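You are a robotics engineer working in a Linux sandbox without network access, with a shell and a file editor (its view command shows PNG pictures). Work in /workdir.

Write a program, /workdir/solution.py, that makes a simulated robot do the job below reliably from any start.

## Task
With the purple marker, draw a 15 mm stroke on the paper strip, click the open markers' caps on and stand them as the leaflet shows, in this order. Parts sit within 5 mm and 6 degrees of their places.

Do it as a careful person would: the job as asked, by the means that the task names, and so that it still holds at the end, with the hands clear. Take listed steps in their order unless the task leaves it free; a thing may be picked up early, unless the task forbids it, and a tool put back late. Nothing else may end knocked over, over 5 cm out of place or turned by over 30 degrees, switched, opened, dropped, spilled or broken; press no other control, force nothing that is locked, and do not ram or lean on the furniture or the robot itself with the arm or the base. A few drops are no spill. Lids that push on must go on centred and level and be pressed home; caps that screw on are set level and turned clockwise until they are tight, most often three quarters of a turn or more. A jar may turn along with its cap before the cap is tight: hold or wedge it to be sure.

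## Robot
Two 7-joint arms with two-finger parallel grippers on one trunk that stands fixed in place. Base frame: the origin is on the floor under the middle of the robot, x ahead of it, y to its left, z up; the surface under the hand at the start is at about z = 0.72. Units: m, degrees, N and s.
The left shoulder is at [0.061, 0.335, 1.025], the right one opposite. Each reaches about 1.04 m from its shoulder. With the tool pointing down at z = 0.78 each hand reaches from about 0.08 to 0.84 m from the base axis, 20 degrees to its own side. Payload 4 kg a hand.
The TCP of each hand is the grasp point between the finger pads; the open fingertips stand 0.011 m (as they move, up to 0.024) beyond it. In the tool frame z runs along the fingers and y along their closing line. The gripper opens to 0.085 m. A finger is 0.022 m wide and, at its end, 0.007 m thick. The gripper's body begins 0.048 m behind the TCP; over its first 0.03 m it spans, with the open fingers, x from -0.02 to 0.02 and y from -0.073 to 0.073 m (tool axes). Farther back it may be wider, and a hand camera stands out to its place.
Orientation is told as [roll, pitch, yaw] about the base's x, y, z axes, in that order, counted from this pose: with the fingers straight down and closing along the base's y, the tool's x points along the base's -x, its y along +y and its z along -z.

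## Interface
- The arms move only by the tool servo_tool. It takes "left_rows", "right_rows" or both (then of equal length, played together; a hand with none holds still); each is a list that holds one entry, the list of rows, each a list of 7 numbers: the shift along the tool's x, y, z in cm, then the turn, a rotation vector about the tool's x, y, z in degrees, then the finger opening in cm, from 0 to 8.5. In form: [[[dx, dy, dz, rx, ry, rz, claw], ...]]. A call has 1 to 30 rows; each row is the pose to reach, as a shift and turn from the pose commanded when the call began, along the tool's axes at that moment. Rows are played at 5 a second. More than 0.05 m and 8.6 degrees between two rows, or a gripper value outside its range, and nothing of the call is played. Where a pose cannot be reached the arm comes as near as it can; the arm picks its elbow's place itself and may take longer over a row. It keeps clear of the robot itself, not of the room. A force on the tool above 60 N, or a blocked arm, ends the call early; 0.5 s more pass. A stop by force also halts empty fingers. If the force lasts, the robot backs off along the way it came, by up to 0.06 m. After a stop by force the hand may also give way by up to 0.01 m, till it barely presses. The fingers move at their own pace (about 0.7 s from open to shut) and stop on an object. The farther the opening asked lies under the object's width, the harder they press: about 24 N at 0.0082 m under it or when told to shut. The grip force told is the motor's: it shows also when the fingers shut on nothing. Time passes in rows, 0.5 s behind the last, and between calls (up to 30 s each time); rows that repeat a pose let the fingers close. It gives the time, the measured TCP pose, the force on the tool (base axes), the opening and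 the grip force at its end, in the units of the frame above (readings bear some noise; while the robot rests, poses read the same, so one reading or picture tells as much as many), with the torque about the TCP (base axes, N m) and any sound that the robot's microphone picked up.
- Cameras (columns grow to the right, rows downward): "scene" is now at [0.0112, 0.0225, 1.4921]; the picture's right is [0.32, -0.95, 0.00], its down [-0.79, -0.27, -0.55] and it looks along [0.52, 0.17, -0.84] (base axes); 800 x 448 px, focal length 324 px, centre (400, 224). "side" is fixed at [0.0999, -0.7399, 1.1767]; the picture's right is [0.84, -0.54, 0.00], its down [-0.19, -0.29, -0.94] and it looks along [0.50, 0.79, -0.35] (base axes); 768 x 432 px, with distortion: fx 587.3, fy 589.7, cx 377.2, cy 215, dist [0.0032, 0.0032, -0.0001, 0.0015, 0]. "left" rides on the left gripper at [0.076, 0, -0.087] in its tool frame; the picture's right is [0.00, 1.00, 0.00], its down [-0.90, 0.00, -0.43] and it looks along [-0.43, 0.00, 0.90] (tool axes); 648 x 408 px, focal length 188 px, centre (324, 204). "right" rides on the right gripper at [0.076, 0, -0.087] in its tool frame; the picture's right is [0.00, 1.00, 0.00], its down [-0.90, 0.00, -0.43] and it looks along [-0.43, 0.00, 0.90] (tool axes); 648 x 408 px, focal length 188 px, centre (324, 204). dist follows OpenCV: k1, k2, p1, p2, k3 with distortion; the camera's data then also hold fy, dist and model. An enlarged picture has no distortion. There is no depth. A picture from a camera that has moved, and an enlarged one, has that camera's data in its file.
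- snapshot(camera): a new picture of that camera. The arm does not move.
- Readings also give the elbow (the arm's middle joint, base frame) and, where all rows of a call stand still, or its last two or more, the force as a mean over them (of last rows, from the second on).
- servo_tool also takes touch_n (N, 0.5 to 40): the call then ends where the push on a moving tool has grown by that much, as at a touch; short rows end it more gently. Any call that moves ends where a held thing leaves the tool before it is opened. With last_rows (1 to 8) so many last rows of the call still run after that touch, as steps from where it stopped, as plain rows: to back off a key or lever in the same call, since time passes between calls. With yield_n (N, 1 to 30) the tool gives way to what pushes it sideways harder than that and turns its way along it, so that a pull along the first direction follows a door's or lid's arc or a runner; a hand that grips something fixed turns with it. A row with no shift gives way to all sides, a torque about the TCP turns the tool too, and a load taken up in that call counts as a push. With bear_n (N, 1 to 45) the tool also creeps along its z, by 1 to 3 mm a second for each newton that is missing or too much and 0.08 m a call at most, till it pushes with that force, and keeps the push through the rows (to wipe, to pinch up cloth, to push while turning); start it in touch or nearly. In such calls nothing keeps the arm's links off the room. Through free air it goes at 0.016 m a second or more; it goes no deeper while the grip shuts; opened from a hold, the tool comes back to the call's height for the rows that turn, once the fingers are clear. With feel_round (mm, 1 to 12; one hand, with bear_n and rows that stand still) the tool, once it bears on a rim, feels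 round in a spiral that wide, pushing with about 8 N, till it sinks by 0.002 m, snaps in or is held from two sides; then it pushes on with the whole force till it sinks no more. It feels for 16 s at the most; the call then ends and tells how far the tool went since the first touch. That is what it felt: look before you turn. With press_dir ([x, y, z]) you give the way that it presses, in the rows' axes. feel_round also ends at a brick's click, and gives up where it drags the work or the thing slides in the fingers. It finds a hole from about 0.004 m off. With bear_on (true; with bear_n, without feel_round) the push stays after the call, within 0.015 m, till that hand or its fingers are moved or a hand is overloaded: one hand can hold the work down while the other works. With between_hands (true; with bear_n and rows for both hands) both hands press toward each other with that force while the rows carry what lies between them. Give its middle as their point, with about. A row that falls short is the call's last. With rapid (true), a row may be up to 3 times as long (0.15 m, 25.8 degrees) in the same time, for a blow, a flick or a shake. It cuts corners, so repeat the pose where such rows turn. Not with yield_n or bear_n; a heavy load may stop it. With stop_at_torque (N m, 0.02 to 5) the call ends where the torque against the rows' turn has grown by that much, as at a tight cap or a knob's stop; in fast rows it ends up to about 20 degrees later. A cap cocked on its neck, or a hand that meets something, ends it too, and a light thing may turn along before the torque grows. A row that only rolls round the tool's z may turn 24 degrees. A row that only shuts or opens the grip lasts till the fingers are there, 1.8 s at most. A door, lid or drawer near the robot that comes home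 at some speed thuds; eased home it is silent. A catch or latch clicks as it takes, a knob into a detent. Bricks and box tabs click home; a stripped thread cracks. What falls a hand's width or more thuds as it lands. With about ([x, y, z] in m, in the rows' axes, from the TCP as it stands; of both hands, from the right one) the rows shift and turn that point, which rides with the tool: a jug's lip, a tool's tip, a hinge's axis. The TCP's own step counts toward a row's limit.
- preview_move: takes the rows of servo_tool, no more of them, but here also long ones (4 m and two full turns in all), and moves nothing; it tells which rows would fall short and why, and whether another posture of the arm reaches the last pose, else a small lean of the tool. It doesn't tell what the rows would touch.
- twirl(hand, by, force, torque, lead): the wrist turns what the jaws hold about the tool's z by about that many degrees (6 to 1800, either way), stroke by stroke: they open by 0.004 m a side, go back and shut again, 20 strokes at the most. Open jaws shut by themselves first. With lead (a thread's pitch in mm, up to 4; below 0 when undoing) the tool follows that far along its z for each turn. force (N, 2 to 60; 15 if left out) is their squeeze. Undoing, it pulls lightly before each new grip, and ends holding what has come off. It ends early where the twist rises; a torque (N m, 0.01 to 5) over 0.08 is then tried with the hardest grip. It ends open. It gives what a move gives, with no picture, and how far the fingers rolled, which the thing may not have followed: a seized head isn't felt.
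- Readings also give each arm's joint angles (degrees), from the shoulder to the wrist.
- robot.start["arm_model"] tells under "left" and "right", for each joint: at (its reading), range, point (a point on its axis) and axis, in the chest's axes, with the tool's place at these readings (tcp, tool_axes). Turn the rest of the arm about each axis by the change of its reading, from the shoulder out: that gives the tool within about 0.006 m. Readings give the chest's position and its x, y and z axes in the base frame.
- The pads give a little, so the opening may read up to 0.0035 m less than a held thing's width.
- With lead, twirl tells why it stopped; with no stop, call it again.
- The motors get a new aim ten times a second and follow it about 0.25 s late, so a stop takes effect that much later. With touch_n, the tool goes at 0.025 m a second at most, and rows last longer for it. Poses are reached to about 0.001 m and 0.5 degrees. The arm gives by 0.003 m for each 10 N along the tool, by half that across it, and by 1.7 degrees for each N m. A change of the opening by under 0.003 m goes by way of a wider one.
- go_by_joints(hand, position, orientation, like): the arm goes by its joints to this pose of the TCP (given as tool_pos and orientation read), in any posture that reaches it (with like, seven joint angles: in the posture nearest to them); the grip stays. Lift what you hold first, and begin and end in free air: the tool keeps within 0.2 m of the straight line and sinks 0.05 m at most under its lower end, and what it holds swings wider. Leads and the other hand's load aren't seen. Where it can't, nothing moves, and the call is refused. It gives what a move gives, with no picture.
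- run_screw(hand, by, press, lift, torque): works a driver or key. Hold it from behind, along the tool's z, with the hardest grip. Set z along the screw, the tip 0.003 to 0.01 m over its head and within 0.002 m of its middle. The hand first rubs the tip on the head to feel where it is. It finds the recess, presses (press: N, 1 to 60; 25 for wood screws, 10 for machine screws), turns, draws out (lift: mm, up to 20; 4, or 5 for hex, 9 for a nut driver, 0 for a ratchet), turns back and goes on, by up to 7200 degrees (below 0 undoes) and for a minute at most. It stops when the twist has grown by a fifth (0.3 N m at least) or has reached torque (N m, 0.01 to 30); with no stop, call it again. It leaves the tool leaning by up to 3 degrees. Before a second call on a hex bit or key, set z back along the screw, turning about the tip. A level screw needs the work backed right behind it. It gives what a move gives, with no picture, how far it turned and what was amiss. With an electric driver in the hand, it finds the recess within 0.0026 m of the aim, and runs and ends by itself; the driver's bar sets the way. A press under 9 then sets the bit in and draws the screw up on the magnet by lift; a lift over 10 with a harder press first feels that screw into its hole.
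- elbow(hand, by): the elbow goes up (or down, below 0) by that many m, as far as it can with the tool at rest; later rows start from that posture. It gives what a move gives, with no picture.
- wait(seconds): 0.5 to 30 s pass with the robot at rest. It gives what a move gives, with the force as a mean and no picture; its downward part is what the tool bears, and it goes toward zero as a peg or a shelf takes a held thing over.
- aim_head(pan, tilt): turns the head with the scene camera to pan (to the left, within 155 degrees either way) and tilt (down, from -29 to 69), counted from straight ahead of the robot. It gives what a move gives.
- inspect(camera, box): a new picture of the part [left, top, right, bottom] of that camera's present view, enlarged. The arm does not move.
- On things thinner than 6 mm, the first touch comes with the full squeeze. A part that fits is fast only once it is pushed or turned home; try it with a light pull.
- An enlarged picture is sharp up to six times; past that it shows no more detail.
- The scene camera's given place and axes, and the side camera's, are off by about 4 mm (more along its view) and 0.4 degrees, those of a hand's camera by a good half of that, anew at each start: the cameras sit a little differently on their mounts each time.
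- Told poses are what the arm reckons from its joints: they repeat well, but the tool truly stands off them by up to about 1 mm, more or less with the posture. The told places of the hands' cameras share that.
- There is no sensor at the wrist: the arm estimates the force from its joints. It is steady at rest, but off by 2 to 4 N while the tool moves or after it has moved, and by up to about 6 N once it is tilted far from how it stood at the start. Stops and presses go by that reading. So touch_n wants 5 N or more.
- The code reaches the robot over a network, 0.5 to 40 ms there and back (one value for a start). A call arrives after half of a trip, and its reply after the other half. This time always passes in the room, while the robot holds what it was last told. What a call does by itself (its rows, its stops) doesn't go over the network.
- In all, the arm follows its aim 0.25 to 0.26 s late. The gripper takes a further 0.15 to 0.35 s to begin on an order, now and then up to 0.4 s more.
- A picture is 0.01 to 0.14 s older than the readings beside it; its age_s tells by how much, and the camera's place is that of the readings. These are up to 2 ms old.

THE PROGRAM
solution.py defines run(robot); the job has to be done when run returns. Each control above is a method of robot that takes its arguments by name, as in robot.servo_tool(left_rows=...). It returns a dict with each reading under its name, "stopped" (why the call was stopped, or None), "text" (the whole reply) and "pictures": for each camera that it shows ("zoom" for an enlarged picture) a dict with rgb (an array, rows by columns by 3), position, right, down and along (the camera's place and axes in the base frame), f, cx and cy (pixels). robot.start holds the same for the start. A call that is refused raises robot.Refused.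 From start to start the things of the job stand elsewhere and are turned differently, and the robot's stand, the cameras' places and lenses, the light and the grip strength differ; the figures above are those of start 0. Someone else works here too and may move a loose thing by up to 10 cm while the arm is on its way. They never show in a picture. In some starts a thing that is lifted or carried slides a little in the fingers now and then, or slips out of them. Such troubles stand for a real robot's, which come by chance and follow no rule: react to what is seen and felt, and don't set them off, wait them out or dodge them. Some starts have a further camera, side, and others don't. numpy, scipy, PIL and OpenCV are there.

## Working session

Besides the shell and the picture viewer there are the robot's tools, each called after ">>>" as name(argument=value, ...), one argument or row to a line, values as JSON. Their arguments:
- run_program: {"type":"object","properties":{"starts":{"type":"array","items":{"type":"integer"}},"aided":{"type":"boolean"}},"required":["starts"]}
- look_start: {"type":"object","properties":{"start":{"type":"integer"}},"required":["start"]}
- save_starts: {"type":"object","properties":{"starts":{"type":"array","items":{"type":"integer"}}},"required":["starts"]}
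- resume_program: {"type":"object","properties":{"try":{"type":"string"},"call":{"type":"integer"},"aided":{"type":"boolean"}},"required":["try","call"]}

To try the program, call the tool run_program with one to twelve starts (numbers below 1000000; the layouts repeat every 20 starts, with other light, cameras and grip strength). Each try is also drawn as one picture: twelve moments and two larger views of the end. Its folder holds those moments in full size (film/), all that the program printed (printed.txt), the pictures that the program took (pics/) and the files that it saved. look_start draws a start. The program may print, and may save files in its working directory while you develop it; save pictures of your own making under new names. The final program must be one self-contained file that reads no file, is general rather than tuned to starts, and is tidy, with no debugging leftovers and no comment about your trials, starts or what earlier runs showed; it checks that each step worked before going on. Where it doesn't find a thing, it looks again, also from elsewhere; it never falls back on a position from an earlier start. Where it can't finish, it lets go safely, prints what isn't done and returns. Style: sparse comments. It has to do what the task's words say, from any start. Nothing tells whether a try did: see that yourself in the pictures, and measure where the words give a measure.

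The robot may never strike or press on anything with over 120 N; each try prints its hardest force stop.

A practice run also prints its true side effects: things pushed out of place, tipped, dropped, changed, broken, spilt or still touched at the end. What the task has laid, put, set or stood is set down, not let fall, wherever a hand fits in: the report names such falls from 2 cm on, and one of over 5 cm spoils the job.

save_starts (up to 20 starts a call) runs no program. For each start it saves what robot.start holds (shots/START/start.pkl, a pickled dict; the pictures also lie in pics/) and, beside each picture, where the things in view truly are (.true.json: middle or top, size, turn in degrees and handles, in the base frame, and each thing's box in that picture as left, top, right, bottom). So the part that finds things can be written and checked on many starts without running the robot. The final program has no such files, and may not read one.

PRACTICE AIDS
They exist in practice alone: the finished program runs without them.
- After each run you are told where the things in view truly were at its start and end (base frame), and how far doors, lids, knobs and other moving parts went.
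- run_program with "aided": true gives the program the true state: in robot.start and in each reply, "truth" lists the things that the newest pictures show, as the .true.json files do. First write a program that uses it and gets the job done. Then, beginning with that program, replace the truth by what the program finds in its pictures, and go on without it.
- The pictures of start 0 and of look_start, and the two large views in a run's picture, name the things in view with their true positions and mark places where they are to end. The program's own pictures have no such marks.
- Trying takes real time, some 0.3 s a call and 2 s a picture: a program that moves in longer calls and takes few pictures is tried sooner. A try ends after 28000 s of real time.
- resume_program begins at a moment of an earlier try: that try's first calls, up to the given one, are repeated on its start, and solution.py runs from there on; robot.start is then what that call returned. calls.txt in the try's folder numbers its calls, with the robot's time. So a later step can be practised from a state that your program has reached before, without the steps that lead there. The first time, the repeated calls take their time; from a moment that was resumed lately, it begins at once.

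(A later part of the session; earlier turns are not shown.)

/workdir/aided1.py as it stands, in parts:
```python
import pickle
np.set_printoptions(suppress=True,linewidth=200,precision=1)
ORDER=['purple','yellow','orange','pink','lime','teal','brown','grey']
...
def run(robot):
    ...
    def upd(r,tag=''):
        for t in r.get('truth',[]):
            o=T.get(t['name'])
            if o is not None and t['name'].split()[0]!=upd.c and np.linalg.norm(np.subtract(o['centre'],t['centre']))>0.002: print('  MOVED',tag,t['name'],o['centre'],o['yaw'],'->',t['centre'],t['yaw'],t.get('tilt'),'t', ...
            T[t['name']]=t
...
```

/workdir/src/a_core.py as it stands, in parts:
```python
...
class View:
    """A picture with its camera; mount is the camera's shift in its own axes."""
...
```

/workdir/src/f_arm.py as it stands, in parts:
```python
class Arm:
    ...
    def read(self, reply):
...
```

>>> run_program(
  starts=[14],
  aided=true,
)

```text
start 14: the program ran to its end; ended at 350 s after 212 calls; force stops 0; side effects: none; picture: runs/011_start14/film.png
truly, at the start (base frame, m): purple marker middle [0.531, -0.146, 0.738], turned -90.0 degrees; paper strip middle [0.675, 0.023, 0.724], its own corners [[0.526, 0.069, 0.72], [0.527, -0.024, 0.738], [0.824, -0.022, 0.733], [0.823, 0.073, 0.72]], 100% lying open; bamboo stand middle [0.561, 0.212, 0.743], turned 76.0 degrees; yellow marker middle [0.53, -0.239, 0.738], turned -90.0 degrees; orange marker middle [0.531, -0.084, 0.738], turned -90.0 degrees; pink marker middle [0.529, -0.301, 0.738], turned -91.0 degrees; lime marker middle [0.53, -0.208, 0.738], turned -91.0 degrees; teal marker middle [0.531, -0.115, 0.738], turned -91.0 degrees; brown marker middle [0.53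, -0.269, 0.738], turned -91.0 degrees; grey marker middle [0.53, -0.177, 0.738], turned -90.0 degrees; yellow marker cap middle [0.534, 0.397, 0.745], turned -91.0 degrees; orange marker cap middle [0.577, 0.355, 0.745], turned -91.0 degrees; pink marker cap middle [0.534, 0.481, 0.745], turned -91.0 degrees; purple marker cap middle [0.578, 0.439, 0.745], turned -91.0 degrees; lime marker cap middle [0.533, 0.355, 0.745], turned -91.0 degrees; teal marker cap middle [0.578, 0.481, 0.745], turned -91.0 degrees
truly, at the end (base frame, m): purple marker middle [0.547, 0.28, 0.794], turned 25.0 degrees; paper strip middle [0.675, 0.023, 0.724], its own corners [[0.526, 0.069, 0.72], [0.527, -0.024, 0.738], [0.824, -0.022, 0.733], [0.823, 0.073, 0.72]], 100% lying open; bamboo stand middle [0.561, 0.212, 0.743], turned 76.0 degrees; yellow marker middle [0.516, 0.158, 0.794], turned 26.0 degrees; orange marker middle [0.526, 0.198, 0.794], turned -21.0 degrees; pink marker middle [0.537, 0.239, 0.794], turned 2.0 degrees; lime marker middle [0.561, 0.147, 0.794], turned 4.0 degrees; teal marker middle [0.571, 0.188, 0.794], turned 2.0 degrees; brown marker middle [0.581, 0.228, 0.794], turned -24.0 degrees; grey marker middle [0.592, 0.269, 0.794], turned -20.0 degrees; yellow marker cap middle [0.516, 0.158, 0.849], turned -90.0 degrees; orange marker cap middle [0.526, 0.198, 0.849], turned -90.0 degrees; pink marker cap middle [0.537, 0.239, 0.849], turned -90.0 degrees; purple marker cap middle [0.547, 0.28, 0.849], turned -89.0 degrees; lime marker cap middle [0.561, 0.147, 0.849], turned -90.0 degrees; teal marker cap middle [0.571, 0.188, 0.849], turned -90.0 degrees
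 marker [0.529, -0.272, 0.738] -91.0 -> [0.529, -0.274, 0.738] -91.0 90 t 109.7
  MOVED lift grey marker [0.53, -0.179, 0.738] -91.0 -> [0.53, -0.181, 0.738] -91.0 90 t 109.7
inhand (array([ 9. , -0.4, 15.2]), 0) 0.0152 
  cap True 0.0165 inhand (array([-1. ,  0.7, 20.9]), 1) 0.0165 marker (array([10. , -0.4, 15.2]), 0)
  click False snap [1.  0.  6.6] [ 0.1 -0.5  2.8] (array([-1.5,  0.6, 75.6]), 0)
  over (array([-1. ,  0.6, 76. ]), 1) 0.0165 in False [  0.3  -0.2 103.4] [-1.8 -0.6 28. ] 0 t 139.9
pink pick True 0.0152 inhand (array([ 9.3,  0. , 15.1]), 0) 0.0152 
  cap True 0.0165 inhand (array([-0.1, -0.2, 20.8]), 1) 0.0165 marker (array([ 9.4, -0.8, 14.6]), 0)
  click False snap [ 0.6 -0.6  6.8] [0.5 0.5 2.1] (array([-1.5,  0.1, 75.8]), 0)
  over (array([-0.7,  0.6, 75.9]), 1) 0.0165 in False [  0.1  -0.1 103.3] [-0.9 -0.4 28. ] 0 t 182.8
lime pick True 0.0152   MOVED lift teal marker [0.531, -0.12, 0.738] -91.0 -> [0.531, -0.122, 0.738] -91.0 90 t 194.2
  MOVED lift brown marker [0.529, -0.275, 0.738] -91.0 -> [0.529, -0.277, 0.738] -91.0 90 t 194.2
  MOVED lift grey marker [0.53, -0.182, 0.738] -91.0 -> [0.53, -0.184, 0.738] -91.0 90 t 194.2
inhand (array([ 8.3,  0.5, 14.5]), 0) 0.0152 
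  cap True 0.0165 inhand (array([-0.4,  0.2, 20.6]), 1) 0.0165 marker (array([ 8.3,  0. , 15.4]), 0)
  click False snap [ 0.9 -0.4  5.7] [-0.1 -0.2  2.2] (array([-0.6,  1. , 75.7]), 0)
  over (array([ 0.3,  0.5, 76. ]), 0) 0.0165 in False [  0.4   0.  103.6] [-1.3  0.2 28. ] 0 t 223.2
teal pick True 0.0152 inhand (array([ 7.5,  0.3, 15.5]), 1) 0.0152 
  cap True 0.0165 inhand (array([-0.6,  0.3, 21.1]), 1) 0.0165 marker (array([ 7.5, -0.2, 16.3]), 0)
  click False snap [-0.2  0.1  7.9] [0.2 0.1 1.3] (array([-1. ,  0.4, 76.9]), 0)
  over (array([-1. ,  0.3, 76.8]), 0) 0.0165 in False [  0.4  -0.2 104.4] [-1.4  0.5 28. ] 0 t 265.8
brown pick True 0.0152 inhand (array([ 8. ,  0.1, 14.9]), 0) 0.0152 
  cap True 0.0165 inhand None 0.0165 marker (array([ 8. , -0.4, 15.7]), 0)
  click False snap [ 1.3 -0.5  7.4] [0.4 0.8 2.4] (array([-3.9,  1.4, 76.4]), 1)
  over (array([-2.1,  1. , 76. ]), 1) 0.0165 in False [  0.9  -0.9 104.1] [-1.6 -0.3 28. ] 0 t 307.6
grey pick True 0.0152 inhand (array([ 7.6,  0.1, 15.3]), 0) 0.0152 
  cap True 0.0165 inhand None 0.0165 marker (array([ 8.6, -1.2, 15.7]), 0)
  click False snap [ 1.4 -1.   7.2] [3.1 0.  2. ] (array([-3.8,  1.1, 76.2]), 1)
  over (array([-2.8,  1.4, 76.3]), 1) 0.0165 in False [  1.3  -0.4 104. ] [-0.7 -0.  28. ] 0 t 349.5
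```

```bash
cd /workdir; python3 - <<'E'
s=open('aided1.py').read()
s=s.replace("import pickle\n","import pickle,builtins\nLOG=open('log.txt','w')\ndef print(*a,**k): builtins.print(*a,**k,file=LOG,flush=True)\n",1)
s=s.replace(">0.002: print('  MOVED'",">0.004: print('  MOVED'")
open('aided1.py','w').write(s)
E
cat src/a_core.py src/f_arm.py aided1.py > solution.py
```

```text
(no output)
```

>>> run_program(
  starts=[100,101,102,103,104,105,106,107],
  aided=true,
)

```text
start 100: the program ran to its end; ended at 365 s after 212 calls; force stops 0; side effects: none; picture: runs/012_start100/film.png
truly, at the start (base frame, m): purple marker middle [0.485, -0.075, 0.738], turned -94.0 degrees; paper strip middle [0.625, 0.072, 0.724], its own corners [[0.476, 0.118, 0.722], [0.477, 0.024, 0.736], [0.774, 0.028, 0.733], [0.773, 0.123, 0.721]], 100% lying open; bamboo stand middle [0.54, 0.195, 0.743], turned -87.0 degrees; yellow marker middle [0.479, -0.168, 0.738], turned -94.0 degrees; orange marker middle [0.488, -0.013, 0.738], turned -93.0 degrees; pink marker middle [0.475, -0.23, 0.738], turned -94.0 degrees; lime marker middle [0.481, -0.137, 0.738], turned -94.0 degrees; teal marker middle [0.487, -0.044, 0.738], turned -94.0 degrees; brown marker middle [0.477, -0.197, 0.738], turned -94.0 degrees; grey marker middle [0.483, -0.106, 0.738], turned -93.0 degrees; yellow marker cap middle [0.516, 0.467, 0.745], turned -94.0 degrees; orange marker cap middle [0.558, 0.423, 0.745], turned -94.0 degrees; pink marker cap middle [0.521, 0.551, 0.745], turned -94.0 degrees; purple marker cap middle [0.563, 0.507, 0.745], turned -94.0 degrees; lime marker cap middle [0.514, 0.426, 0.745], turned -94.0 degrees; teal marker cap middle [0.565,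 0.549, 0.745], turned -94.0 degrees
truly, at the end (base frame, m): purple marker middle [0.572, 0.133, 0.794], turned 26.0 degrees; paper strip middle [0.625, 0.072, 0.722], its own corners [[0.476, 0.118, 0.721], [0.478, 0.022, 0.729], [0.774, 0.027, 0.733], [0.773, 0.123, 0.723]], 100% lying open; bamboo stand middle [0.54, 0.195, 0.743], turned -87.0 degrees; yellow marker middle [0.647, 0.255, 0.731], turned -131.0 degrees; orange marker middle [0.568, 0.218, 0.794], turned -21.0 degrees; pink marker middle [0.571, 0.175, 0.794], turned 3.0 degrees; lime marker middle [0.52, 0.257, 0.794], turned 3.0 degrees; teal marker middle [0.522, 0.215, 0.794], turned 3.0 degrees; brown marker middle [0.524, 0.173, 0.794], turned -41.0 degrees; grey marker middle [0.549, 0.044, 0.728], turned -114.0 degrees; yellow marker cap middle [0.689, 0.219, 0.731], turned 49.0 degrees; orange marker cap middle [0.568, 0.218, 0.849], turned -93.0 degrees; pink marker cap middle [0.571, 0.175, 0.849], turned -93.0 degrees; purple marker cap middle [0.572, 0.133, 0.849], turned -92.0 degrees; lime marker cap middle [0.52, 0.257, 0.849], turned -93.0 degrees; teal marker cap middle [0.522, 0.215, 0.849], turned -94.0 degrees

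start 101: the program ran to its end; ended at 366 s after 212 calls; force stops 0; side effects: set yellow on the floor; set yellow/cap on the floor; set orange on the floor; set pink on the floor; set green on the floor; picture: runs/012_start101/film.png
truly, at the start (base frame, m): purple marker middle [0.566, -0.268, 0.738], turned -94.0 degrees; paper strip middle [0.725, -0.128, 0.724], its own corners [[0.576, -0.082, 0.722], [0.578, -0.175, 0.739], [0.869, -0.168, 0.747], [0.872, -0.077, 0.727]], 100% lying open; bamboo stand middle [0.624, 0.001, 0.743], turned 99.0 degrees; yellow marker middle [0.558, -0.361, 0.738], turned -94.0 degrees; orange marker middle [0.57, -0.206, 0.738], turned -94.0 degrees; pink marker middle [0.553, -0.423, 0.738], turned -95.0 degrees; lime marker middle [0.561, -0.33, 0.738], turned -95.0 degrees; teal marker middle [0.568, -0.237, 0.738], turned -95.0 degrees; brown marker middle [0.556, -0.39, 0.738], turned -94.0 degrees; grey marker middle [0.563, -0.299, 0.738], turned -94.0 degrees; yellow marker cap middle [0.606, 0.274, 0.745], turned -94.0 degrees; orange marker cap middle [0.647, 0.228, 0.745], turned -94.0 degrees; pink marker cap middle [0.613, 0.357, 0.745], turned -94.0 degrees; purple marker cap middle [0.653, 0.312, 0.745], turned -94.0 degrees; lime marker cap middle [0.603, 0.232, 0.745], turned -94.0 degrees; teal marker cap middle [0.657, 0.354, 0.745], turned -94.0 degrees
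truly, at the end (base frame, m): purple marker middle [0.585, 0.059, 0.794], turned 25.0 degrees; paper strip middle [0.725, -0.128, 0.724], its own corners [[0.576, -0.082, 0.722], [0.578, -0.175, 0.739], [0.869, -0.168, 0.747], [0.872, -0.077, 0.727]], 100% lying open; bamboo stand middle [0.624, 0.001, 0.743], turned 99.0 degrees; yellow marker middle [0.294, -0.075, 0.008], turned -57.0 degrees; orange marker middle [-0.339, 0.021, 0.008], turned 18.0 degrees; pink marker middle [-0.143, -0.084, 0.008], turned -173.0 degrees; lime marker middle [0.666, -0.119, 0.008], turned 80.0 degrees; teal marker middle [0.729, 0.016, 0.731], turned 60.0 degrees; brown marker middle [0.493, 0.151, 0.728], turned 98.0 degrees; grey marker middle [0.519, -0.003, 0.728], turned -18.0 degrees; yellow marker cap middle [0.403, -0.191, 0.008], turned -3.0 degrees; orange marker cap middle [0.613, -0.013, 0.774], turned -55.0 degrees; pink marker cap middle [0.595, 0.033, 0.774], turned -9.0 degrees; purple marker cap middle [0.585, 0.059, 0.849], turned -96.0 degrees; lime marker cap middle [0.651, -0.061, 0.781], turned -89.0 degrees; teal marker cap middle [0.777, -0.012, 0.731], turned 60.0 degrees

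start 102: the program ran to its end; ended at 352 s after 212 calls; force stops 0; side effects: none; picture: runs/012_start102/film.png
truly, at the start (base frame, m): purple marker middle [0.528, -0.128, 0.738], turned -94.0 degrees; paper strip middle [0.676, 0.077, 0.724], its own corners [[0.53, 0.13, 0.722], [0.526, 0.036, 0.735], [0.822, 0.029, 0.746], [0.826, 0.12, 0.72]], 100% lying open; bamboo stand middle [0.615, 0.212, 0.743], turned 173.0 degrees; yellow marker middle [0.522, -0.221, 0.738], turned -94.0 degrees; orange marker middle [0.532, -0.066, 0.738], turned -94.0 degrees; pink marker middle [0.518, -0.283, 0.738], turned -94.0 degrees; lime marker middle [0.524, -0.19, 0.738], turned -94.0 degrees; teal marker middle [0.53, -0.097, 0.738], turned -94.0 degrees; brown marker middle [0.52, -0.25, 0.738], turned -94.0 degrees; grey marker middle [0.526, -0.159, 0.738], turned -94.0 degrees; yellow marker cap middle [0.562, 0.414, 0.745], turned -94.0 degrees; orange marker cap middle [0.603, 0.369, 0.745], turned -94.0 degrees; pink marker cap middle [0.568, 0.498, 0.745], turned -94.0 degrees; purple marker cap middle [0.609, 0.453, 0.745], turned -94.0 degrees; lime marker cap middle [0.559, 0.372, 0.745], turned -94.0 degrees; teal marker cap middle [0.612, 0.495, 0.745], turned -94.0 degrees
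truly, at the end (base frame, m): purple marker middle [0.549, 0.191, 0.794], turned 25.0 degrees; paper strip middle [0.677, 0.08, 0.724], its own corners [[0.532, 0.137, 0.722], [0.526, 0.043, 0.735], [0.822, 0.026, 0.743], [0.828, 0.118, 0.72]], 100% lying open; bamboo stand middle [0.615, 0.212, 0.743], turned 173.0 degrees; yellow marker middle [0.674, 0.176, 0.794], turned 26.0 degrees; orange marker middle [0.632, 0.181, 0.794], turned -16.0 degrees; pink marker middle [0.59, 0.186, 0.794], turned 3.0 degrees; lime marker middle [0.679, 0.221, 0.794], turned 4.0 degrees; teal marker middle [0.637, 0.226, 0.794], turned 4.0 degrees; brown marker middle [0.596, 0.232, 0.794], turned -41.0 degrees; grey marker middle [0.476, 0.067, 0.728], turned -75.0 degrees; yellow marker cap middle [0.673, 0.176, 0.85], turned -93.0 degrees; orange marker cap middle [0.632, 0.181, 0.85], turned -94.0 degrees; pink marker cap middle [0.59, 0.186, 0.849], turned -93.0 degrees; purple marker cap middle [0.548, 0.191, 0.849], turned -94.0 degrees; lime marker cap middle [0.679, 0.221, 0.85], turned -94.0 degrees; teal marker cap middle [0.637, 0.226, 0.85], turned -93.0 degrees

start 103: the program ran to its end; ended at 366 s after 212 calls; force stops 0; side effects: none; picture: runs/012_start103/film.png
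truly, at the start (base frame, m): purple marker middle [0.539, -0.126, 0.738], turned -89.0 degrees; paper strip middle [0.676, 0.023, 0.726], its own corners [[0.526, 0.066, 0.723], [0.529, -0.026, 0.744], [0.826, -0.02, 0.734], [0.822, 0.075, 0.72]], 100% lying open; bamboo stand middle [0.656, 0.123, 0.745], turned -52.0 degrees; yellow marker middle [0.54, -0.219, 0.738], turned -89.0 degrees; orange marker middle [0.539, -0.064, 0.738], turned -89.0 degrees; pink marker middle [0.541, -0.281, 0.738], turned -89.0 degrees; lime marker middle [0.54, -0.188, 0.738], turned -89.0 degrees; teal marker middle [0.539, -0.095, 0.738], turned -89.0 degrees; brown marker middle [0.541, -0.248, 0.738], turned -89.0 degrees; grey marker middle [0.54, -0.157, 0.738], turned -89.0 degrees; yellow marker cap middle [0.532, 0.417, 0.745], turned -89.0 degrees; orange marker cap middle [0.577, 0.376, 0.745], turned -89.0 degrees; pink marker cap middle [0.531, 0.501, 0.745], turned -89.0 degrees; purple marker cap middle [0.576, 0.46, 0.745], turned -89.0 degrees; lime marker cap middle [0.533, 0.375, 0.745], turned -89.0 degrees; teal marker cap middle [0.575, 0.502, 0.745], turned -89.0 degrees
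truly, at the end (base frame, m): purple marker middle [0.707, 0.096, 0.834], turned 27.0 degrees; paper strip middle [0.676, 0.023, 0.726], its own corners [[0.526, 0.066, 0.72], [0.529, -0.026, 0.741], [0.826, -0.019, 0.738], [0.823, 0.075, 0.72]], 100% lying open; bamboo stand middle [0.656, 0.123, 0.745], turned -52.0 degrees; yellow marker middle [0.639, 0.192, 0.794], turned 26.0 degrees; orange marker middle [0.665, 0.159, 0.795], turned -19.0 degrees; pink marker middle [0.691, 0.125, 0.795], turned 4.0 degrees; lime marker middle [0.603, 0.163, 0.794], turned 2.0 degrees; teal marker middle [0.629, 0.131, 0.795], turned 4.0 degrees; brown marker middle [0.654, 0.097, 0.796], turned -39.0 degrees; grey marker middle [0.535, 0.061, 0.786], turned -15.0 degrees; yellow marker cap middle [0.639, 0.192, 0.849], turned -89.0 degrees; orange marker cap middle [0.665, 0.159, 0.85], turned -89.0 degrees; pink marker cap middle [0.69, 0.126, 0.851], turned -89.0 degrees; purple marker cap middle [0.707, 0.097, 0.889], turned -89.0 degrees; lime marker cap middle [0.603, 0.164, 0.85], turned -89.0 degrees; teal marker cap middle [0.629, 0.132, 0.85], turned -89.0 degrees

start 104: the program ran to its end; ended at 355 s after 212 calls; force stops 0; side effects: none; picture: runs/012_start104/film.png
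truly, at the start (base frame, m): purple marker middle [0.512, -0.195, 0.738], turned -93.0 degrees; paper strip middle [0.675, -0.027, 0.724], its own corners [[0.526, 0.019, 0.72], [0.527, -0.074, 0.738], [0.824, -0.072, 0.733], [0.823, 0.023, 0.72]], 100% lying open; bamboo stand middle [0.635, 0.141, 0.745], turned 50.0 degrees; yellow marker middle [0.508, -0.288, 0.738], turned -93.0 degrees; orange marker middle [0.515, -0.133, 0.738], turned -93.0 degrees; pink marker middle [0.505, -0.35, 0.738], turned -93.0 degrees; lime marker middle [0.51, -0.257, 0.738], turned -93.0 degrees; teal marker middle [0.514, -0.164, 0.738], turned -93.0 degrees; brown marker middle [0.507, -0.318, 0.738], turned -93.0 degrees; grey marker middle [0.511, -0.226, 0.738], turned -93.0 degrees; yellow marker cap middle [0.535, 0.348, 0.745], turned -93.0 degrees; orange marker cap middle [0.578, 0.304, 0.745], turned -93.0 degrees; pink marker cap middle [0.539, 0.431, 0.745], turned -93.0 degrees; purple marker cap middle [0.581, 0.387, 0.745], turned -93.0 degrees; lime marker cap middle [0.534, 0.306, 0.745], turned -93.0 degrees; teal marker cap middle [0.583, 0.429, 0.745], turned -93.0 degrees
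truly, at the end (base frame, m): purple marker middle [0.652, 0.208, 0.796], turned 31.0 degrees; paper strip middle [0.675, -0.027, 0.724], its own corners [[0.526, 0.019, 0.72], [0.527, -0.074, 0.738], [0.824, -0.072, 0.733], [0.823, 0.023, 0.72]], 100% lying open; bamboo stand middle [0.635, 0.141, 0.745], turned 50.0 degrees; yellow marker middle [0.571, 0.111, 0.794], turned 30.0 degrees; orange marker middle [0.598, 0.143, 0.795], turned -21.0 degrees; pink marker middle [0.625, 0.176, 0.795], turned 6.0 degrees; lime marker middle [0.606, 0.082, 0.794], turned 4.0 degrees; teal marker middle [0.633, 0.114, 0.795], turned 3.0 degrees; brown marker middle [0.716, 0.094, 0.756], turned 111.0 degrees; grey marker middle [0.687, 0.178, 0.796], turned -19.0 degrees; yellow marker cap middle [0.57, 0.111, 0.849], turned -91.0 degrees; orange marker cap middle [0.597, 0.143, 0.85], turned -91.0 degrees; pink marker cap middle [0.624, 0.175, 0.851], turned -92.0 degrees; purple marker cap middle [0.651, 0.207, 0.851], turned -91.0 degrees; lime marker cap middle [0.605, 0.081, 0.85], turned -91.0 degrees; teal marker cap middle [0.632, 0.114, 0.85], turned -92.0 degrees

start 105: the program ran to its end; ended at 351 s after 212 calls; force stops 0; side effects: none; picture: runs/012_start105/film.png
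truly, at the start (base frame, m): purple marker middle [0.508, -0.132, 0.738], turned -92.0 degrees; paper strip middle [0.675, 0.023, 0.724], its own corners [[0.526, 0.069, 0.72], [0.527, -0.024, 0.738], [0.824, -0.022, 0.733], [0.823, 0.073, 0.72]], 100% lying open; bamboo stand middle [0.561, 0.176, 0.743], turned 109.0 degrees; yellow marker middle [0.505, -0.225, 0.738], turned -92.0 degrees; orange marker middle [0.511, -0.07, 0.738], turned -92.0 degrees; pink marker middle [0.502, -0.287, 0.738], turned -92.0 degrees; lime marker middle [0.506, -0.194, 0.738], turned -92.0 degrees; teal marker middle [0.51, -0.101, 0.738], turned -92.0 degrees; brown marker middle [0.503, -0.255, 0.738], turned -92.0 degrees; grey marker middle [0.507, -0.163, 0.738], turned -92.0 degrees; yellow marker cap middle [0.529, 0.411, 0.745], turned -92.0 degrees; orange marker cap middle [0.571, 0.367, 0.745], turned -92.0 degrees; pink marker cap middle [0.532, 0.495, 0.745], turned -92.0 degrees; purple marker cap middle [0.574, 0.451, 0.745], turned -92.0 degrees; lime marker cap middle [0.527, 0.369, 0.745], turned -92.0 degrees; teal marker cap middle [0.576, 0.493, 0.745], turned -92.0 degrees
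truly, at the end (base frame, m): purple marker middle [0.566, 0.178, 0.774], turned 44.0 degrees; paper strip middle [0.675, 0.023, 0.724], its own corners [[0.526, 0.069, 0.72], [0.527, -0.024, 0.738], [0.824, -0.022, 0.733], [0.823, 0.073, 0.72]], 100% lying open; bamboo stand middle [0.561, 0.176, 0.743], turned 109.0 degrees; yellow marker middle [0.554, 0.107, 0.794], turned 31.0 degrees; orange marker middle [0.54, 0.147, 0.794], turned -19.0 degrees; pink marker middle [0.526, 0.187, 0.794], turned 3.0 degrees; lime marker middle [0.598, 0.123, 0.794], turned 4.0 degrees; teal marker middle [0.461, 0.094, 0.728], turned 150.0 degrees; brown marker middle [0.57, 0.201, 0.794], turned -43.0 degrees; grey marker middle [0.557, 0.24, 0.794], turned -15.0 degrees; yellow marker cap middle [0.554, 0.107, 0.849], turned -92.0 degrees; orange marker cap middle [0.54, 0.147, 0.849], turned -91.0 degrees; pink marker cap middle [0.526, 0.187, 0.849], turned -92.0 degrees; purple marker cap middle [0.605, 0.139, 0.775], turned -135.0 degrees; lime marker cap middle [0.598, 0.123, 0.849], turned -92.0 degrees; teal marker cap middle [0.433, 0.047, 0.729], turned 149.0 degrees

start 106: the program crashed; ended at 185 s after 107 calls; force stops 0; side effects: none; picture: runs/012_start106/film.png
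truly, at the start (base frame, m): purple marker middle [0.529, -0.279, 0.738], turned -90.0 degrees; paper strip middle [0.675, -0.078, 0.728], its own corners [[0.526, -0.034, 0.724], [0.536, -0.114, 0.769], [0.824, -0.12, 0.742], [0.821, -0.026, 0.724]], 96% lying open; bamboo stand middle [0.628, -0.003, 0.743], turned 104.0 degrees; yellow marker middle [0.528, -0.372, 0.738], turned -90.0 degrees; orange marker middle [0.529, -0.217, 0.738], turned -90.0 degrees; pink marker middle [0.528, -0.434, 0.738], turned -90.0 degrees; lime marker middle [0.529, -0.341, 0.738], turned -90.0 degrees; teal marker middle [0.529, -0.248, 0.738], turned -90.0 degrees; brown marker middle [0.528, -0.402, 0.738], turned -90.0 degrees; grey marker middle [0.529, -0.31, 0.738], turned -90.0 degrees; yellow marker cap middle [0.529, 0.264, 0.745], turned -90.0 degrees; orange marker cap middle [0.573, 0.222, 0.745], turned -90.0 degrees; pink marker cap middle [0.53, 0.348, 0.745], turned -90.0 degrees; purple marker cap middle [0.573, 0.306, 0.745], turned -90.0 degrees; lime marker cap middle [0.529, 0.222, 0.745], turned -90.0 degrees; teal marker cap middle [0.574, 0.348, 0.745], turned -90.0 degrees
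truly, at the end (base frame, m): purple marker middle [0.584, 0.05, 0.794], turned 26.0 degrees; paper strip middle [0.674, -0.082, 0.733], its own corners [[0.541, -0.037, 0.769], [0.558, -0.13, 0.783], [0.816, -0.125, 0.753], [0.818, -0.034, 0.726]], 91% lying open; bamboo stand middle [0.629, -0.003, 0.743], turned 105.0 degrees; yellow marker middle [0.491, 0.013, 0.728], turned 149.0 degrees; orange marker middle [0.605, -0.03, 0.794], turned -20.0 degrees; pink marker middle [0.448, 0.186, 0.728], turned 101.0 degrees; lime marker middle [0.529, -0.341, 0.738], turned -90.0 degrees; teal marker middle [0.529, -0.248, 0.738], turned -90.0 degrees; brown marker middle [0.528, -0.402, 0.738], turned -90.0 degrees; grey marker middle [0.529, -0.31, 0.738], turned -90.0 degrees; yellow marker cap middle [0.517, 0.001, 0.728], turned -51.0 degrees; orange marker cap middle [0.604, -0.03, 0.849], turned -90.0 degrees; pink marker cap middle [0.561, -0.04, 0.728], turned 145.0 degrees; purple marker cap middle [0.583, 0.05, 0.849], turned -89.0 degrees; lime marker cap middle [0.527, 0.222, 0.745], turned -90.0 degrees; teal marker cap middle [0.571, 0.348, 0.745], turned -90.0 degrees
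Traceback (most recent call last):
  File "solution.py", line 252, in run
    L.grip(0.026); mv(L,'up',at_height(h,0.95)); look(L,c+'_done',[h,h+0.1*UP],0.03); print((C(mn)-h)*1000,T[mn]['tilt'],'t',L.reply.get('t'))
                   ~~^^^^^^^^^^^^^^^^^^^^^^^^^^
  File "solution.py", line 204, in mv
    upd(a.reply,tag)
    ~~~^^^^^^^^^^^^^
  File "solution.py", line 193, in upd
    if o is not None and t['name'].split()[0]!=upd.c and np.linalg.norm(np.subtract(o['centre'],t['centre']))>0.004: print('  MOVED',tag,t['name'],o['centre'],o['yaw'],'->',t['centre'],t['yaw'],t.get('tilt'),'t',r.get('t'))
                                                                                                                                                               ~^^^^^^^
KeyError: 'yaw'

start 107: the program ran to its end; ended at 356 s after 212 calls; force stops 0; side effects: none; picture: runs/012_start107/film.png
truly, at the start (base frame, m): purple marker middle [0.572, -0.124, 0.738], turned -86.0 degrees; paper strip middle [0.675, 0.023, 0.724], its own corners [[0.526, 0.069, 0.72], [0.527, -0.024, 0.738], [0.824, -0.022, 0.733], [0.823, 0.073, 0.72]], 100% lying open; bamboo stand middle [0.629, 0.192, 0.745], turned -174.0 degrees; yellow marker middle [0.578, -0.217, 0.738], turned -86.0 degrees; orange marker middle [0.568, -0.062, 0.738], turned -86.0 degrees; pink marker middle [0.582, -0.278, 0.738], turned -86.0 degrees; lime marker middle [0.576, -0.186, 0.738], turned -86.0 degrees; teal marker middle [0.57, -0.093, 0.738], turned -86.0 degrees; brown marker middle [0.58, -0.246, 0.738], turned -86.0 degrees; grey marker middle [0.574, -0.155, 0.738], turned -86.0 degrees; yellow marker cap middle [0.537, 0.418, 0.745], turned -86.0 degrees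; orange marker cap middle [0.583, 0.379, 0.745], turned -86.0 degrees; pink marker cap middle [0.532, 0.502, 0.745], turned -86.0 degrees; purple marker cap middle [0.578, 0.463, 0.745], turned -86.0 degrees; lime marker cap middle [0.539, 0.376, 0.745], turned -86.0 degrees; teal marker cap middle [0.575, 0.505, 0.745], turned -86.0 degrees
truly, at the end (base frame, m): purple marker middle [0.568, 0.156, 0.794], turned 26.0 degrees; paper strip middle [0.675, 0.023, 0.724], its own corners [[0.526, 0.069, 0.72], [0.527, -0.024, 0.738], [0.824, -0.022, 0.733], [0.823, 0.073, 0.72]], 100% lying open; bamboo stand middle [0.629, 0.192, 0.745], turned -174.0 degrees; yellow marker middle [0.694, 0.17, 0.796], turned 24.0 degrees; orange marker middle [0.655, 0.164, 0.796], turned -21.0 degrees; pink marker middle [0.61, 0.16, 0.795], turned 4.0 degrees; lime marker middle [0.689, 0.216, 0.796], turned 4.0 degrees; teal marker middle [0.647, 0.211, 0.796], turned 4.0 degrees; brown marker middle [0.664, 0.192, 0.776], turned -88.0 degrees; grey marker middle [0.601, 0.188, 0.813], turned -23.0 degrees; yellow marker cap middle [0.693, 0.17, 0.852], turned -89.0 degrees; orange marker cap middle [0.656, 0.164, 0.851], turned -89.0 degrees; pink marker cap middle [0.609, 0.16, 0.85], turned -87.0 degrees; purple marker cap middle [0.567, 0.156, 0.849], turned -87.0 degrees; lime marker cap middle [0.687, 0.215, 0.852], turned -87.0 degrees; teal marker cap middle [0.646, 0.211, 0.851], turned -87.0 degrees
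```

```bash
cd /workdir
for s in 100 101; do echo == $s; sed -e 's/array//g; s/  */ /g; s/inhand//g' runs/012_start$s/log.txt | cut -c1-170 | head -32; done
```

```text
== 100
[-7.2, 21.2, -6.8, 77.8, 2.5, 81.3, 0.4] [29.5, 23.9, 21.8, 74.7, -8.5, 83.2, -8.4]
purple pick True 0.0153  (([ 7.6, 0.4, 16.1]), 1) 0.0153 [-0.1, 60.5, -25.2, 125.7, 44.5, -77.2, 18.2]
 cap True 0.0164  (([ 0. , 0.2, 20.8]), 1) 0.0164 marker (([ 6.6, 0.4, 16. ]), 0)
 click False snap [0.5 0. 7.5] [-0.5 1.6 2.2] (([ 0.2, 1.4, 77.5]), 1)
 over (([ 0.9, 1. , 76.3]), 1) 0.0164 in False [ 0.6 -0.1 104. ] [-0.3 -0.6 28. ] 0 t 60.0
yellow pick True 0.0153  (([ 7.8, 0.5, 16.1]), 0) 0.0153 
 cap True 0.0164  (([-0.6, 1.4, 21.4]), 0) 0.0164 marker (([ 7.9, -0.3, 15.6]), 0)
 click False snap [1.1 0. 8.3] [0.3 0.7 1.9] (([-0.7, 1.1, 78.3]), 0)
 over (([-0.8, 0.6, 77.7]), 0) 0.0164 in False [ 0.9 0.3 143.1] [ 81.3 -4.4 -35. ] 90 t 102.0
orange pick True 0.0153  (([ 8.9, -0.1, 15.3]), 1) 0.0153 
 cap True 0.0164  (([-0.3, 0.6, 21.4]), 0) 0.0164 marker (([ 8.9, -0.6, 16.2]), 1)
 click False snap [0.7 0.5 8.7] [-1.7 0.7 1.6] (([-0.6, 0.8, 76.7]), 0)
 over (([-0.6, 0. , 76.3]), 0) 0.0164 in False [ 1.1 0.7 104.3] [ 0.1 0.5 28. ] 0 t 144.8
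pink pick True 0.0153  (([ 8.3, 0.2, 15.5]), 0) 0.0153 
 cap True 0.0164  (([-0.7, 1.3, 21.3]), 1) 0.0164 marker (([ 8.3, -0.3, 16.4]), 0)
 click False snap [0.9 0.2 7.5] [-0.6 -0.6 1.2] (([-0.5, -0. , 77.5]), 1)
 over (([ 0.7, 0.6, 77.1]), 0) 0.0164 in False [ 0.5 -0. 104. ] [ 0.9 -0.5 28. ] 0 t 188.8
lime pick True 0.0153  (([ 6.1, 0.1, 16. ]), 0) 0.0153 
 cap True 0.0164  (([ 0.2, 1.2, 20.6]), 1) 0.0164 marker (([ 6.1, -0.7, 15.5]), 0)
 click False snap [0.9 0.1 7.6] [0.2 0.8 1.4] (([-0.9, 0.8, 77.6]), 0)
 over (([-0.5, 0.9, 76.9]), 1) 0.0164 in False [ 1. 0.5 104.7] [ 0.3 -0. 28. ] 0 t 233.6
teal pick True 0.0153  (([ 8.1, -0.2, 16.8]), 0) 0.0153 
 cap True 0.0164  (([-0.3, 0.4, 21.4]), 1) 0.0164 marker (([ 8.1, -0.2, 16.7]), 0)
 click False snap [0.9 0.7 9.7] [0.6 1.3 1.7] (([-1.4, 2.2, 77.7]), 0)
 over (([-0.2, 0.6, 76.8]), 1) 0.0164 in False [ 1. 0.3 104.6] [ 0.1 -0.1 28. ] 0 t 277.9
brown pick True 0.0153  (([ 7.4, 0.3, 16.2]), 1) 0.0153 
 cap True 0.0164  None 0.0164 marker (([ 7.4, 0.3, 16.2]), 1)
 click False snap [ 0.9 -0.2 7.4] [-1.1 -0.6 1.1] (([-3.2, 0.6, 77.4]), 0)
 over (([-1.7, 0.7, 76.5]), 1) 0.0164 in False [ 0.3 -0. 104.2] [-0.1 -0.1 28. ] 0 t 321.7
grey pick True 0.0153  (([ 8.4, -0. , 15.2]), 0) 0.0153 
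 cap True 0.0164  None 0.0164 marker (([ 9.4, -0. , 15.2]), 0)
 click False snap [ 0.8 -0.1 7.4] [-0.8 -0.9 2.4] (([-3.4, -0.1, 76.4]), 0)
== 101
[-7.4, 21.1, -7.3, 77.8, 2.8, 81.3, 0.4] [27.7, 23.7, 19.2, 74.7, -7.6, 83.1, -8.8]
purple pick True 0.0151  (([ 7.7, 0.3, 15.6]), 0) 0.0151 [-24.6, 89.1, -68.3, 124.8, 31.3, -45.3, 63.6]
 cap True 0.0169  (([ 0.1, 0.4, 19.7]), 1) 0.0169 marker (([ 7.7, 0.2, 15.6]), 0)
 click False snap [-0.1 0. 6.2] [-0.4 -1.3 0.1] (([-0.3, -0.2, 75.2]), 0)
 over (([-0.6, -0.3, 74.7]), 1) 0.0169 in False [ 0.1 -0.5 102.7] [-0.5 0.3 28. ] 0 t 58.8
yellow pick True 0.0151  (([ 7.1, 0.1, 13.7]), 14) 0.0155 
 cap True 0.0166  (([-1.3, 0.3, 20.4]), 1) 0.0166 marker (([ 7.1, 0.1, 13.7]), 14)
 click False None [ 0.2 -0.4 12.1] [ 1.1 1.1 -1.6] (([ 0.5, 56.8, 304.2]), 90)
 over (([-62.5, -18.8, 295.1]), 90) 0.0166 in True [ 1.1 -0.4 97.5] [-90.2 73.8 -38. ] 90 t 102.5
orange pick True 0.0151  (([ 4.1, 0.6, 12.1]), 32) 0.0151 
 cap True 0.0166  (([-0.1, 0.4, 21. ]), 2) 0.0166 marker (([ 4.2, -0.2, 11.6]), 32)
 click True None [ 0.1 -0.8 -2.3] [ 1.2 -0.8 0.6] MOVED back yellow marker [0.515, 0.008, 0.728] -30.0 -> [0.532, -0.003, 0.728] 154.0 90 t 130.1
(([-539.1, 242.3, 1009.2]), 90)
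 over (([-786.6, 423.8, 1017.6]), 90) 0.0166 in True [-0.3 -0.4 97.5] MOVED up yellow marker cap [0.596, -0.04, 0.774] 29.0 -> [0.406, -0.119, 0.348] 21.0 81 t 144.2
 MOVED orange_done yellow marker cap [0.406, -0.119, 0.348] 21.0 -> [0.403, -0.119, 0.292] 17.0 82 t None
[-937.6 45.3 -758. ] 90 t 144.2
 MOVED to marker yellow marker cap [0.403, -0.119, 0.292] 17.0 -> [0.403, -0.191, 0.008] -3.0 91 t 147.7
pink pick True 0.0151  (([ 0.3, -0.2, 10.2]), 40) 0.0151 
 cap True 0.0169  (([ 1.1, 0.6, 20.4]), 1) 0.0169 marker (([ 0.3, -0.2, 10.2]), 40)
 click True None [-0.9 0.2 -1.6] [1.8 0.9 0.2] (([ -5.2, 83.9, 290.6]), 90)
 over (([-20.8, 74.3, 297.4]), 90) 0.0169 in True [-1.1 -1.5 97.3] [-99.1 -28.2 -38. ] 90 t 188.0
lime pick True 0.0151  (([ 4.6, -0.6, 11.6]), 19) 0.0151 
 cap True 0.0166  (([-0.4, -0.5, 21. ]), 2) 0.0166 marker (([ 4.6, -0.6, 11.6]), 19)
 click True None [0. 0.2 3.3] [0.6 0.8 5.4] MOVED back pink marker [0.493, -0.011, 0.728] 150.0 -> [0.275, -0.031, 0.008] 131.0 90 t 215.9
(([-17.2, 65.6, 295.2]), 90)
 over (([-118.7, 18.2, 291.4]), 90) 0.0166 in True [-0.5 -0.4 97.8] [-156.6 69.6 -38. ] 90 t 233.8
teal pick True 0.0151  (([ 7.2, 0.2, 15.9]), 0) 0.0151 
 cap True 0.0166  (([ 0.5, 0.2, 20.9]), 2) 0.0166 marker (([ 8.2, 0.7, 15. ]), 0)
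 click False snap [-0.8 -0.5 5.3] [-0.5 1.7 0. ] (([ 0.7, -0.2, 76.3]), 0)
 over (([-0. , -0.3, 75.8]), 1) 0.0166 in False [ -2.8 0.5 141.8] [ 84.9 33.1 -35. ] 90 t 279.9
brown pick True 0.0151  (([ 7.6, -0.8, 15.4]), 0) 0.0151 
 cap True 0.0166  None 0.0166 marker (([ 6.6, -0.8, 15.4]), 0)
```

```bash
cd /workdir; cat > an1.py <<'E'
import re,sys,glob
for f in sorted(glob.glob(sys.argv[1])):
    t=open(f).read().replace('array','')
    print('==',f)
    for b in re.split(r'\n(?=\w+ pick)',t)[1:]:
        b1=re.sub(r'\s+',' ',b)
        m=re.search(r'\]\s*(\d+) t [\d.]+',b1[b1.rfind(' in '):])
        end=re.findall(r'\[([^\]]*)\] (\d+) t [\d.]+ ?$',b1.strip()+' ')
        ok=end and int(end[0][1])<4 and abs(float(end[0][0].split()[2])-28)<3
        tl=[int(x) for x in re.findall(r'\]\), (\d+)\)',b1)]
        if not ok or 'MOVED' in b1 or 'STOP' in b1 or max(tl)>2: print(' ',('ok  ' if ok else 'BAD '),b1.replace('inhand','').replace('(([','[').replace(']),',']').replace(' marker','')[:int(sys.argv[2])])
E
python3 an1.py 'runs/012_start10[2-7]/log.txt' 420
```

```text
== runs/012_start102/log.txt
  BAD  grey pick True 0.015  [ 7.3, -0.4, 14.3] 0) 0.015 cap True 0.0164  None 0.0164 [ 6.3, -0.9, 15.2] 0) click False None [ 0.3 -0.3 28.9] [ 1.7 -1.2 0. ] [-59.5, 27.9, 318.6] 90) over [ 67.5, 186.4, 298.4] 90) 0.0164 in True [-0.6 -0.3 98. ] [ -78.5 -169.6 -38. ] 90 t 351.6 
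== runs/012_start103/log.txt
  BAD  purple pick True 0.0151  [ 8.8, 0.3, 15.5] 0) 0.0151 [-13.2, 69.4, -44.7, 125.3, 43.1, -63.1, 33.3] cap True 0.0164  [ 0.9, -0.1, 21.9] 1) 0.0164 [ 7.8, -0.5, 15. ] 0) click False snap [-0.6 0.2 8.2] [ 2. -0.1 2.9] [-0.1, 1.6, 76.2] 1) over [ 0.1, 0.9, 76. ] 1) 0.0164 in False [ -8.1 4.7 142.3] [-9.6 4.8 66. ] 1 t 60.1
  BAD  grey pick True 0.0151  [ 7.5, -0.3, 14.6] 0) 0.0151 cap True 0.0164  None 0.0164 [ 8.5, -0.3, 14.6] 0) click False None [-1.1 0.5 26.9] [1. 1. 0.2] [ -6.4, 1.5, 260.8] 0) over [-74.8, 75. , 237.9] 0) 0.0164 in False [ -1.7 1.5 117.9] [-146.4 -1.9 18. ] 0 t 365.6 
== runs/012_start104/log.txt
  BAD  brown pick True 0.0152  [ 7.5, -0.9, 15.5] 0) 0.0152 cap True 0.0163  None 0.0163 [ 7.4, -0.1, 16. ] 0) click False snap [ 0.1 -0.1 5.8] [ 1. -1.8 1.3] [-3.7, -1. , 75.8] 0) over [-1.7, -0.2, 75.8] 1) 0.0163 in False [ 1.3 0.2 141.8] [ 44.5 -44.2 -8. ] 117 t 312.5 MOVED to brown [0.706, 0.102, 0.76] 114.0 -> [0.714, 0.096, 0.757] 112.0 115 t 314.7
== runs/012_start105/log.txt
  BAD  purple pick True 0.0152  [ 8.3, 0.5, 15.9] 0) 0.0152 [-11.6, 68.2, -42.7, 125.4, 42.8, -65.0, 31.6] cap True 0.0165  [-0.9, -0.2, 21.3] 3) 0.0165 [ 7.4, 0.1, 16.7] 0) click False snap [ 1. -0.7 6.1] [-0.7 0.3 1.6] [-3.7, -0.5, 77.1] 2) over [-1.9, -0.1, 75.8] 3) 0.0165 in False [ 0.6 -0.8 141.8] [ 56.9 -45.1 8. ] 90 t 56.9
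  BAD  teal pick True 0.0152  [ 7.8, -0.1, 15.5] 0) 0.0152 cap True 0.0165  [-0.2, 0.8, 21. ] 1) 0.0165 [ 8.8, -0.1, 15.5] 0) click False snap [0.2 0.1 6.3] [-0.7 1.5 3. ] [-0.1, 0.3, 76.3] 1) over [-0.2, 0.5, 76.3] 1) 0.0165 in False [ 1.4 -1.1 157.7] [-48.9 -41.7 39. ] 62 t 266.0 MOVED to teal [0.535, 0.12, 0.805] -18.0 -> [0.461, 0.094, 0.728] 150.0 90 t 268.2 MOVED to teal cap [0.498, 0.087, 0.831] -72.0 -> [0.433, 0.04
  ok   brown pick True 0.0152  [ 8.3, -0.1, 15.6] 0) 0.0152 cap True 0.0165  None 0.0165 [ 7.3, -0.1, 15.6] 0) click False snap [0.5 0. 8.3] [1.8 2.1 1.5] [-1.7, 1.2, 77.3] 1) over [-1.8, 0.5, 76.6] 1) 0.0165 MOVED above purple [0.57, 0.181, 0.774] -134.0 -> [0.566, 0.178, 0.774] 43.0 89 t 302.3 in False [ 0.1 -0.1 104.4] [-0.2 -0.4 28. ] 0 t 308.5
== runs/012_start106/log.txt
  BAD  yellow pick True 0.0151  [ 8.2, -0.2, 14.4] 10) 0.0157 cap True 0.0165  [ 0.1, -0.8, 21.4] 1) 0.0165 [ 8.2, 0.3, 13.5] 10) click False None [ 1.1 1. 13.3] [-0.3 1. -1.1] [ 0. , 64.2, 305.5] 90) over [-74.9, -12.1, 296.7] 90) 0.0165 in True [ 0.4 -0.2 97.5] [-121.1 83.1 -39. ] 90 t 101.8
  BAD  pink pick True 0.0151  [ 8.8, -0.3, 16. ] 1) 0.0151 cap True 0.0165  [-1.2, -0.1, 20.7] 1) 0.0165 [ 8.8, -0.2, 19.6] 18) click True None [-0.3 -2.4 1.5] [-3.3 -2.1 4.9] [-145.8, -64.1, 292.7] 90) over [-163.8, -77.1, 293.9] 90) 0.0165 in True [-0.2 -0.3 97.8] 
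== runs/012_start107/log.txt
  BAD  brown pick True 0.0152  [ 7.9, -0.5, 15.6] 0) 0.0152 cap True 0.0163  None 0.0163 [ 6.9, -0.5, 15.5] 0) click False snap [ 0.3 -0.5 6.2] [ 0.3 -1.5 1.2] [-3.3, -0. , 75.2] 1) over [-1.9, 0.4, 75.4] 1) 0.0163 in False [ -0.5 -1.2 139.9] [ 57.7 -14.7 8. ] 88 t 314.7
  BAD  grey pick True 0.0152  [ 6.6, 0.4, 16.2] 0) 0.0152 cap True 0.0163  None 0.0163 [ 6.6, -1.4, 17.4] 0) click False snap [1. 0.7 6.5] [ 1. -0.9 0.3] [-4.4, 1.7, 76.5] 1) over [-2.5, 0.4, 76.5] 1) 0.0163 in False [ 0.5 -0.5 140.1] MOVED up orange cap [0.651, 0.166, 0.851] -88.0 -> [0.656, 0.164, 0.851] -89.0 2 t 356.1 [ 36.4 -14.3 45. ] 40 t 356.1 
```

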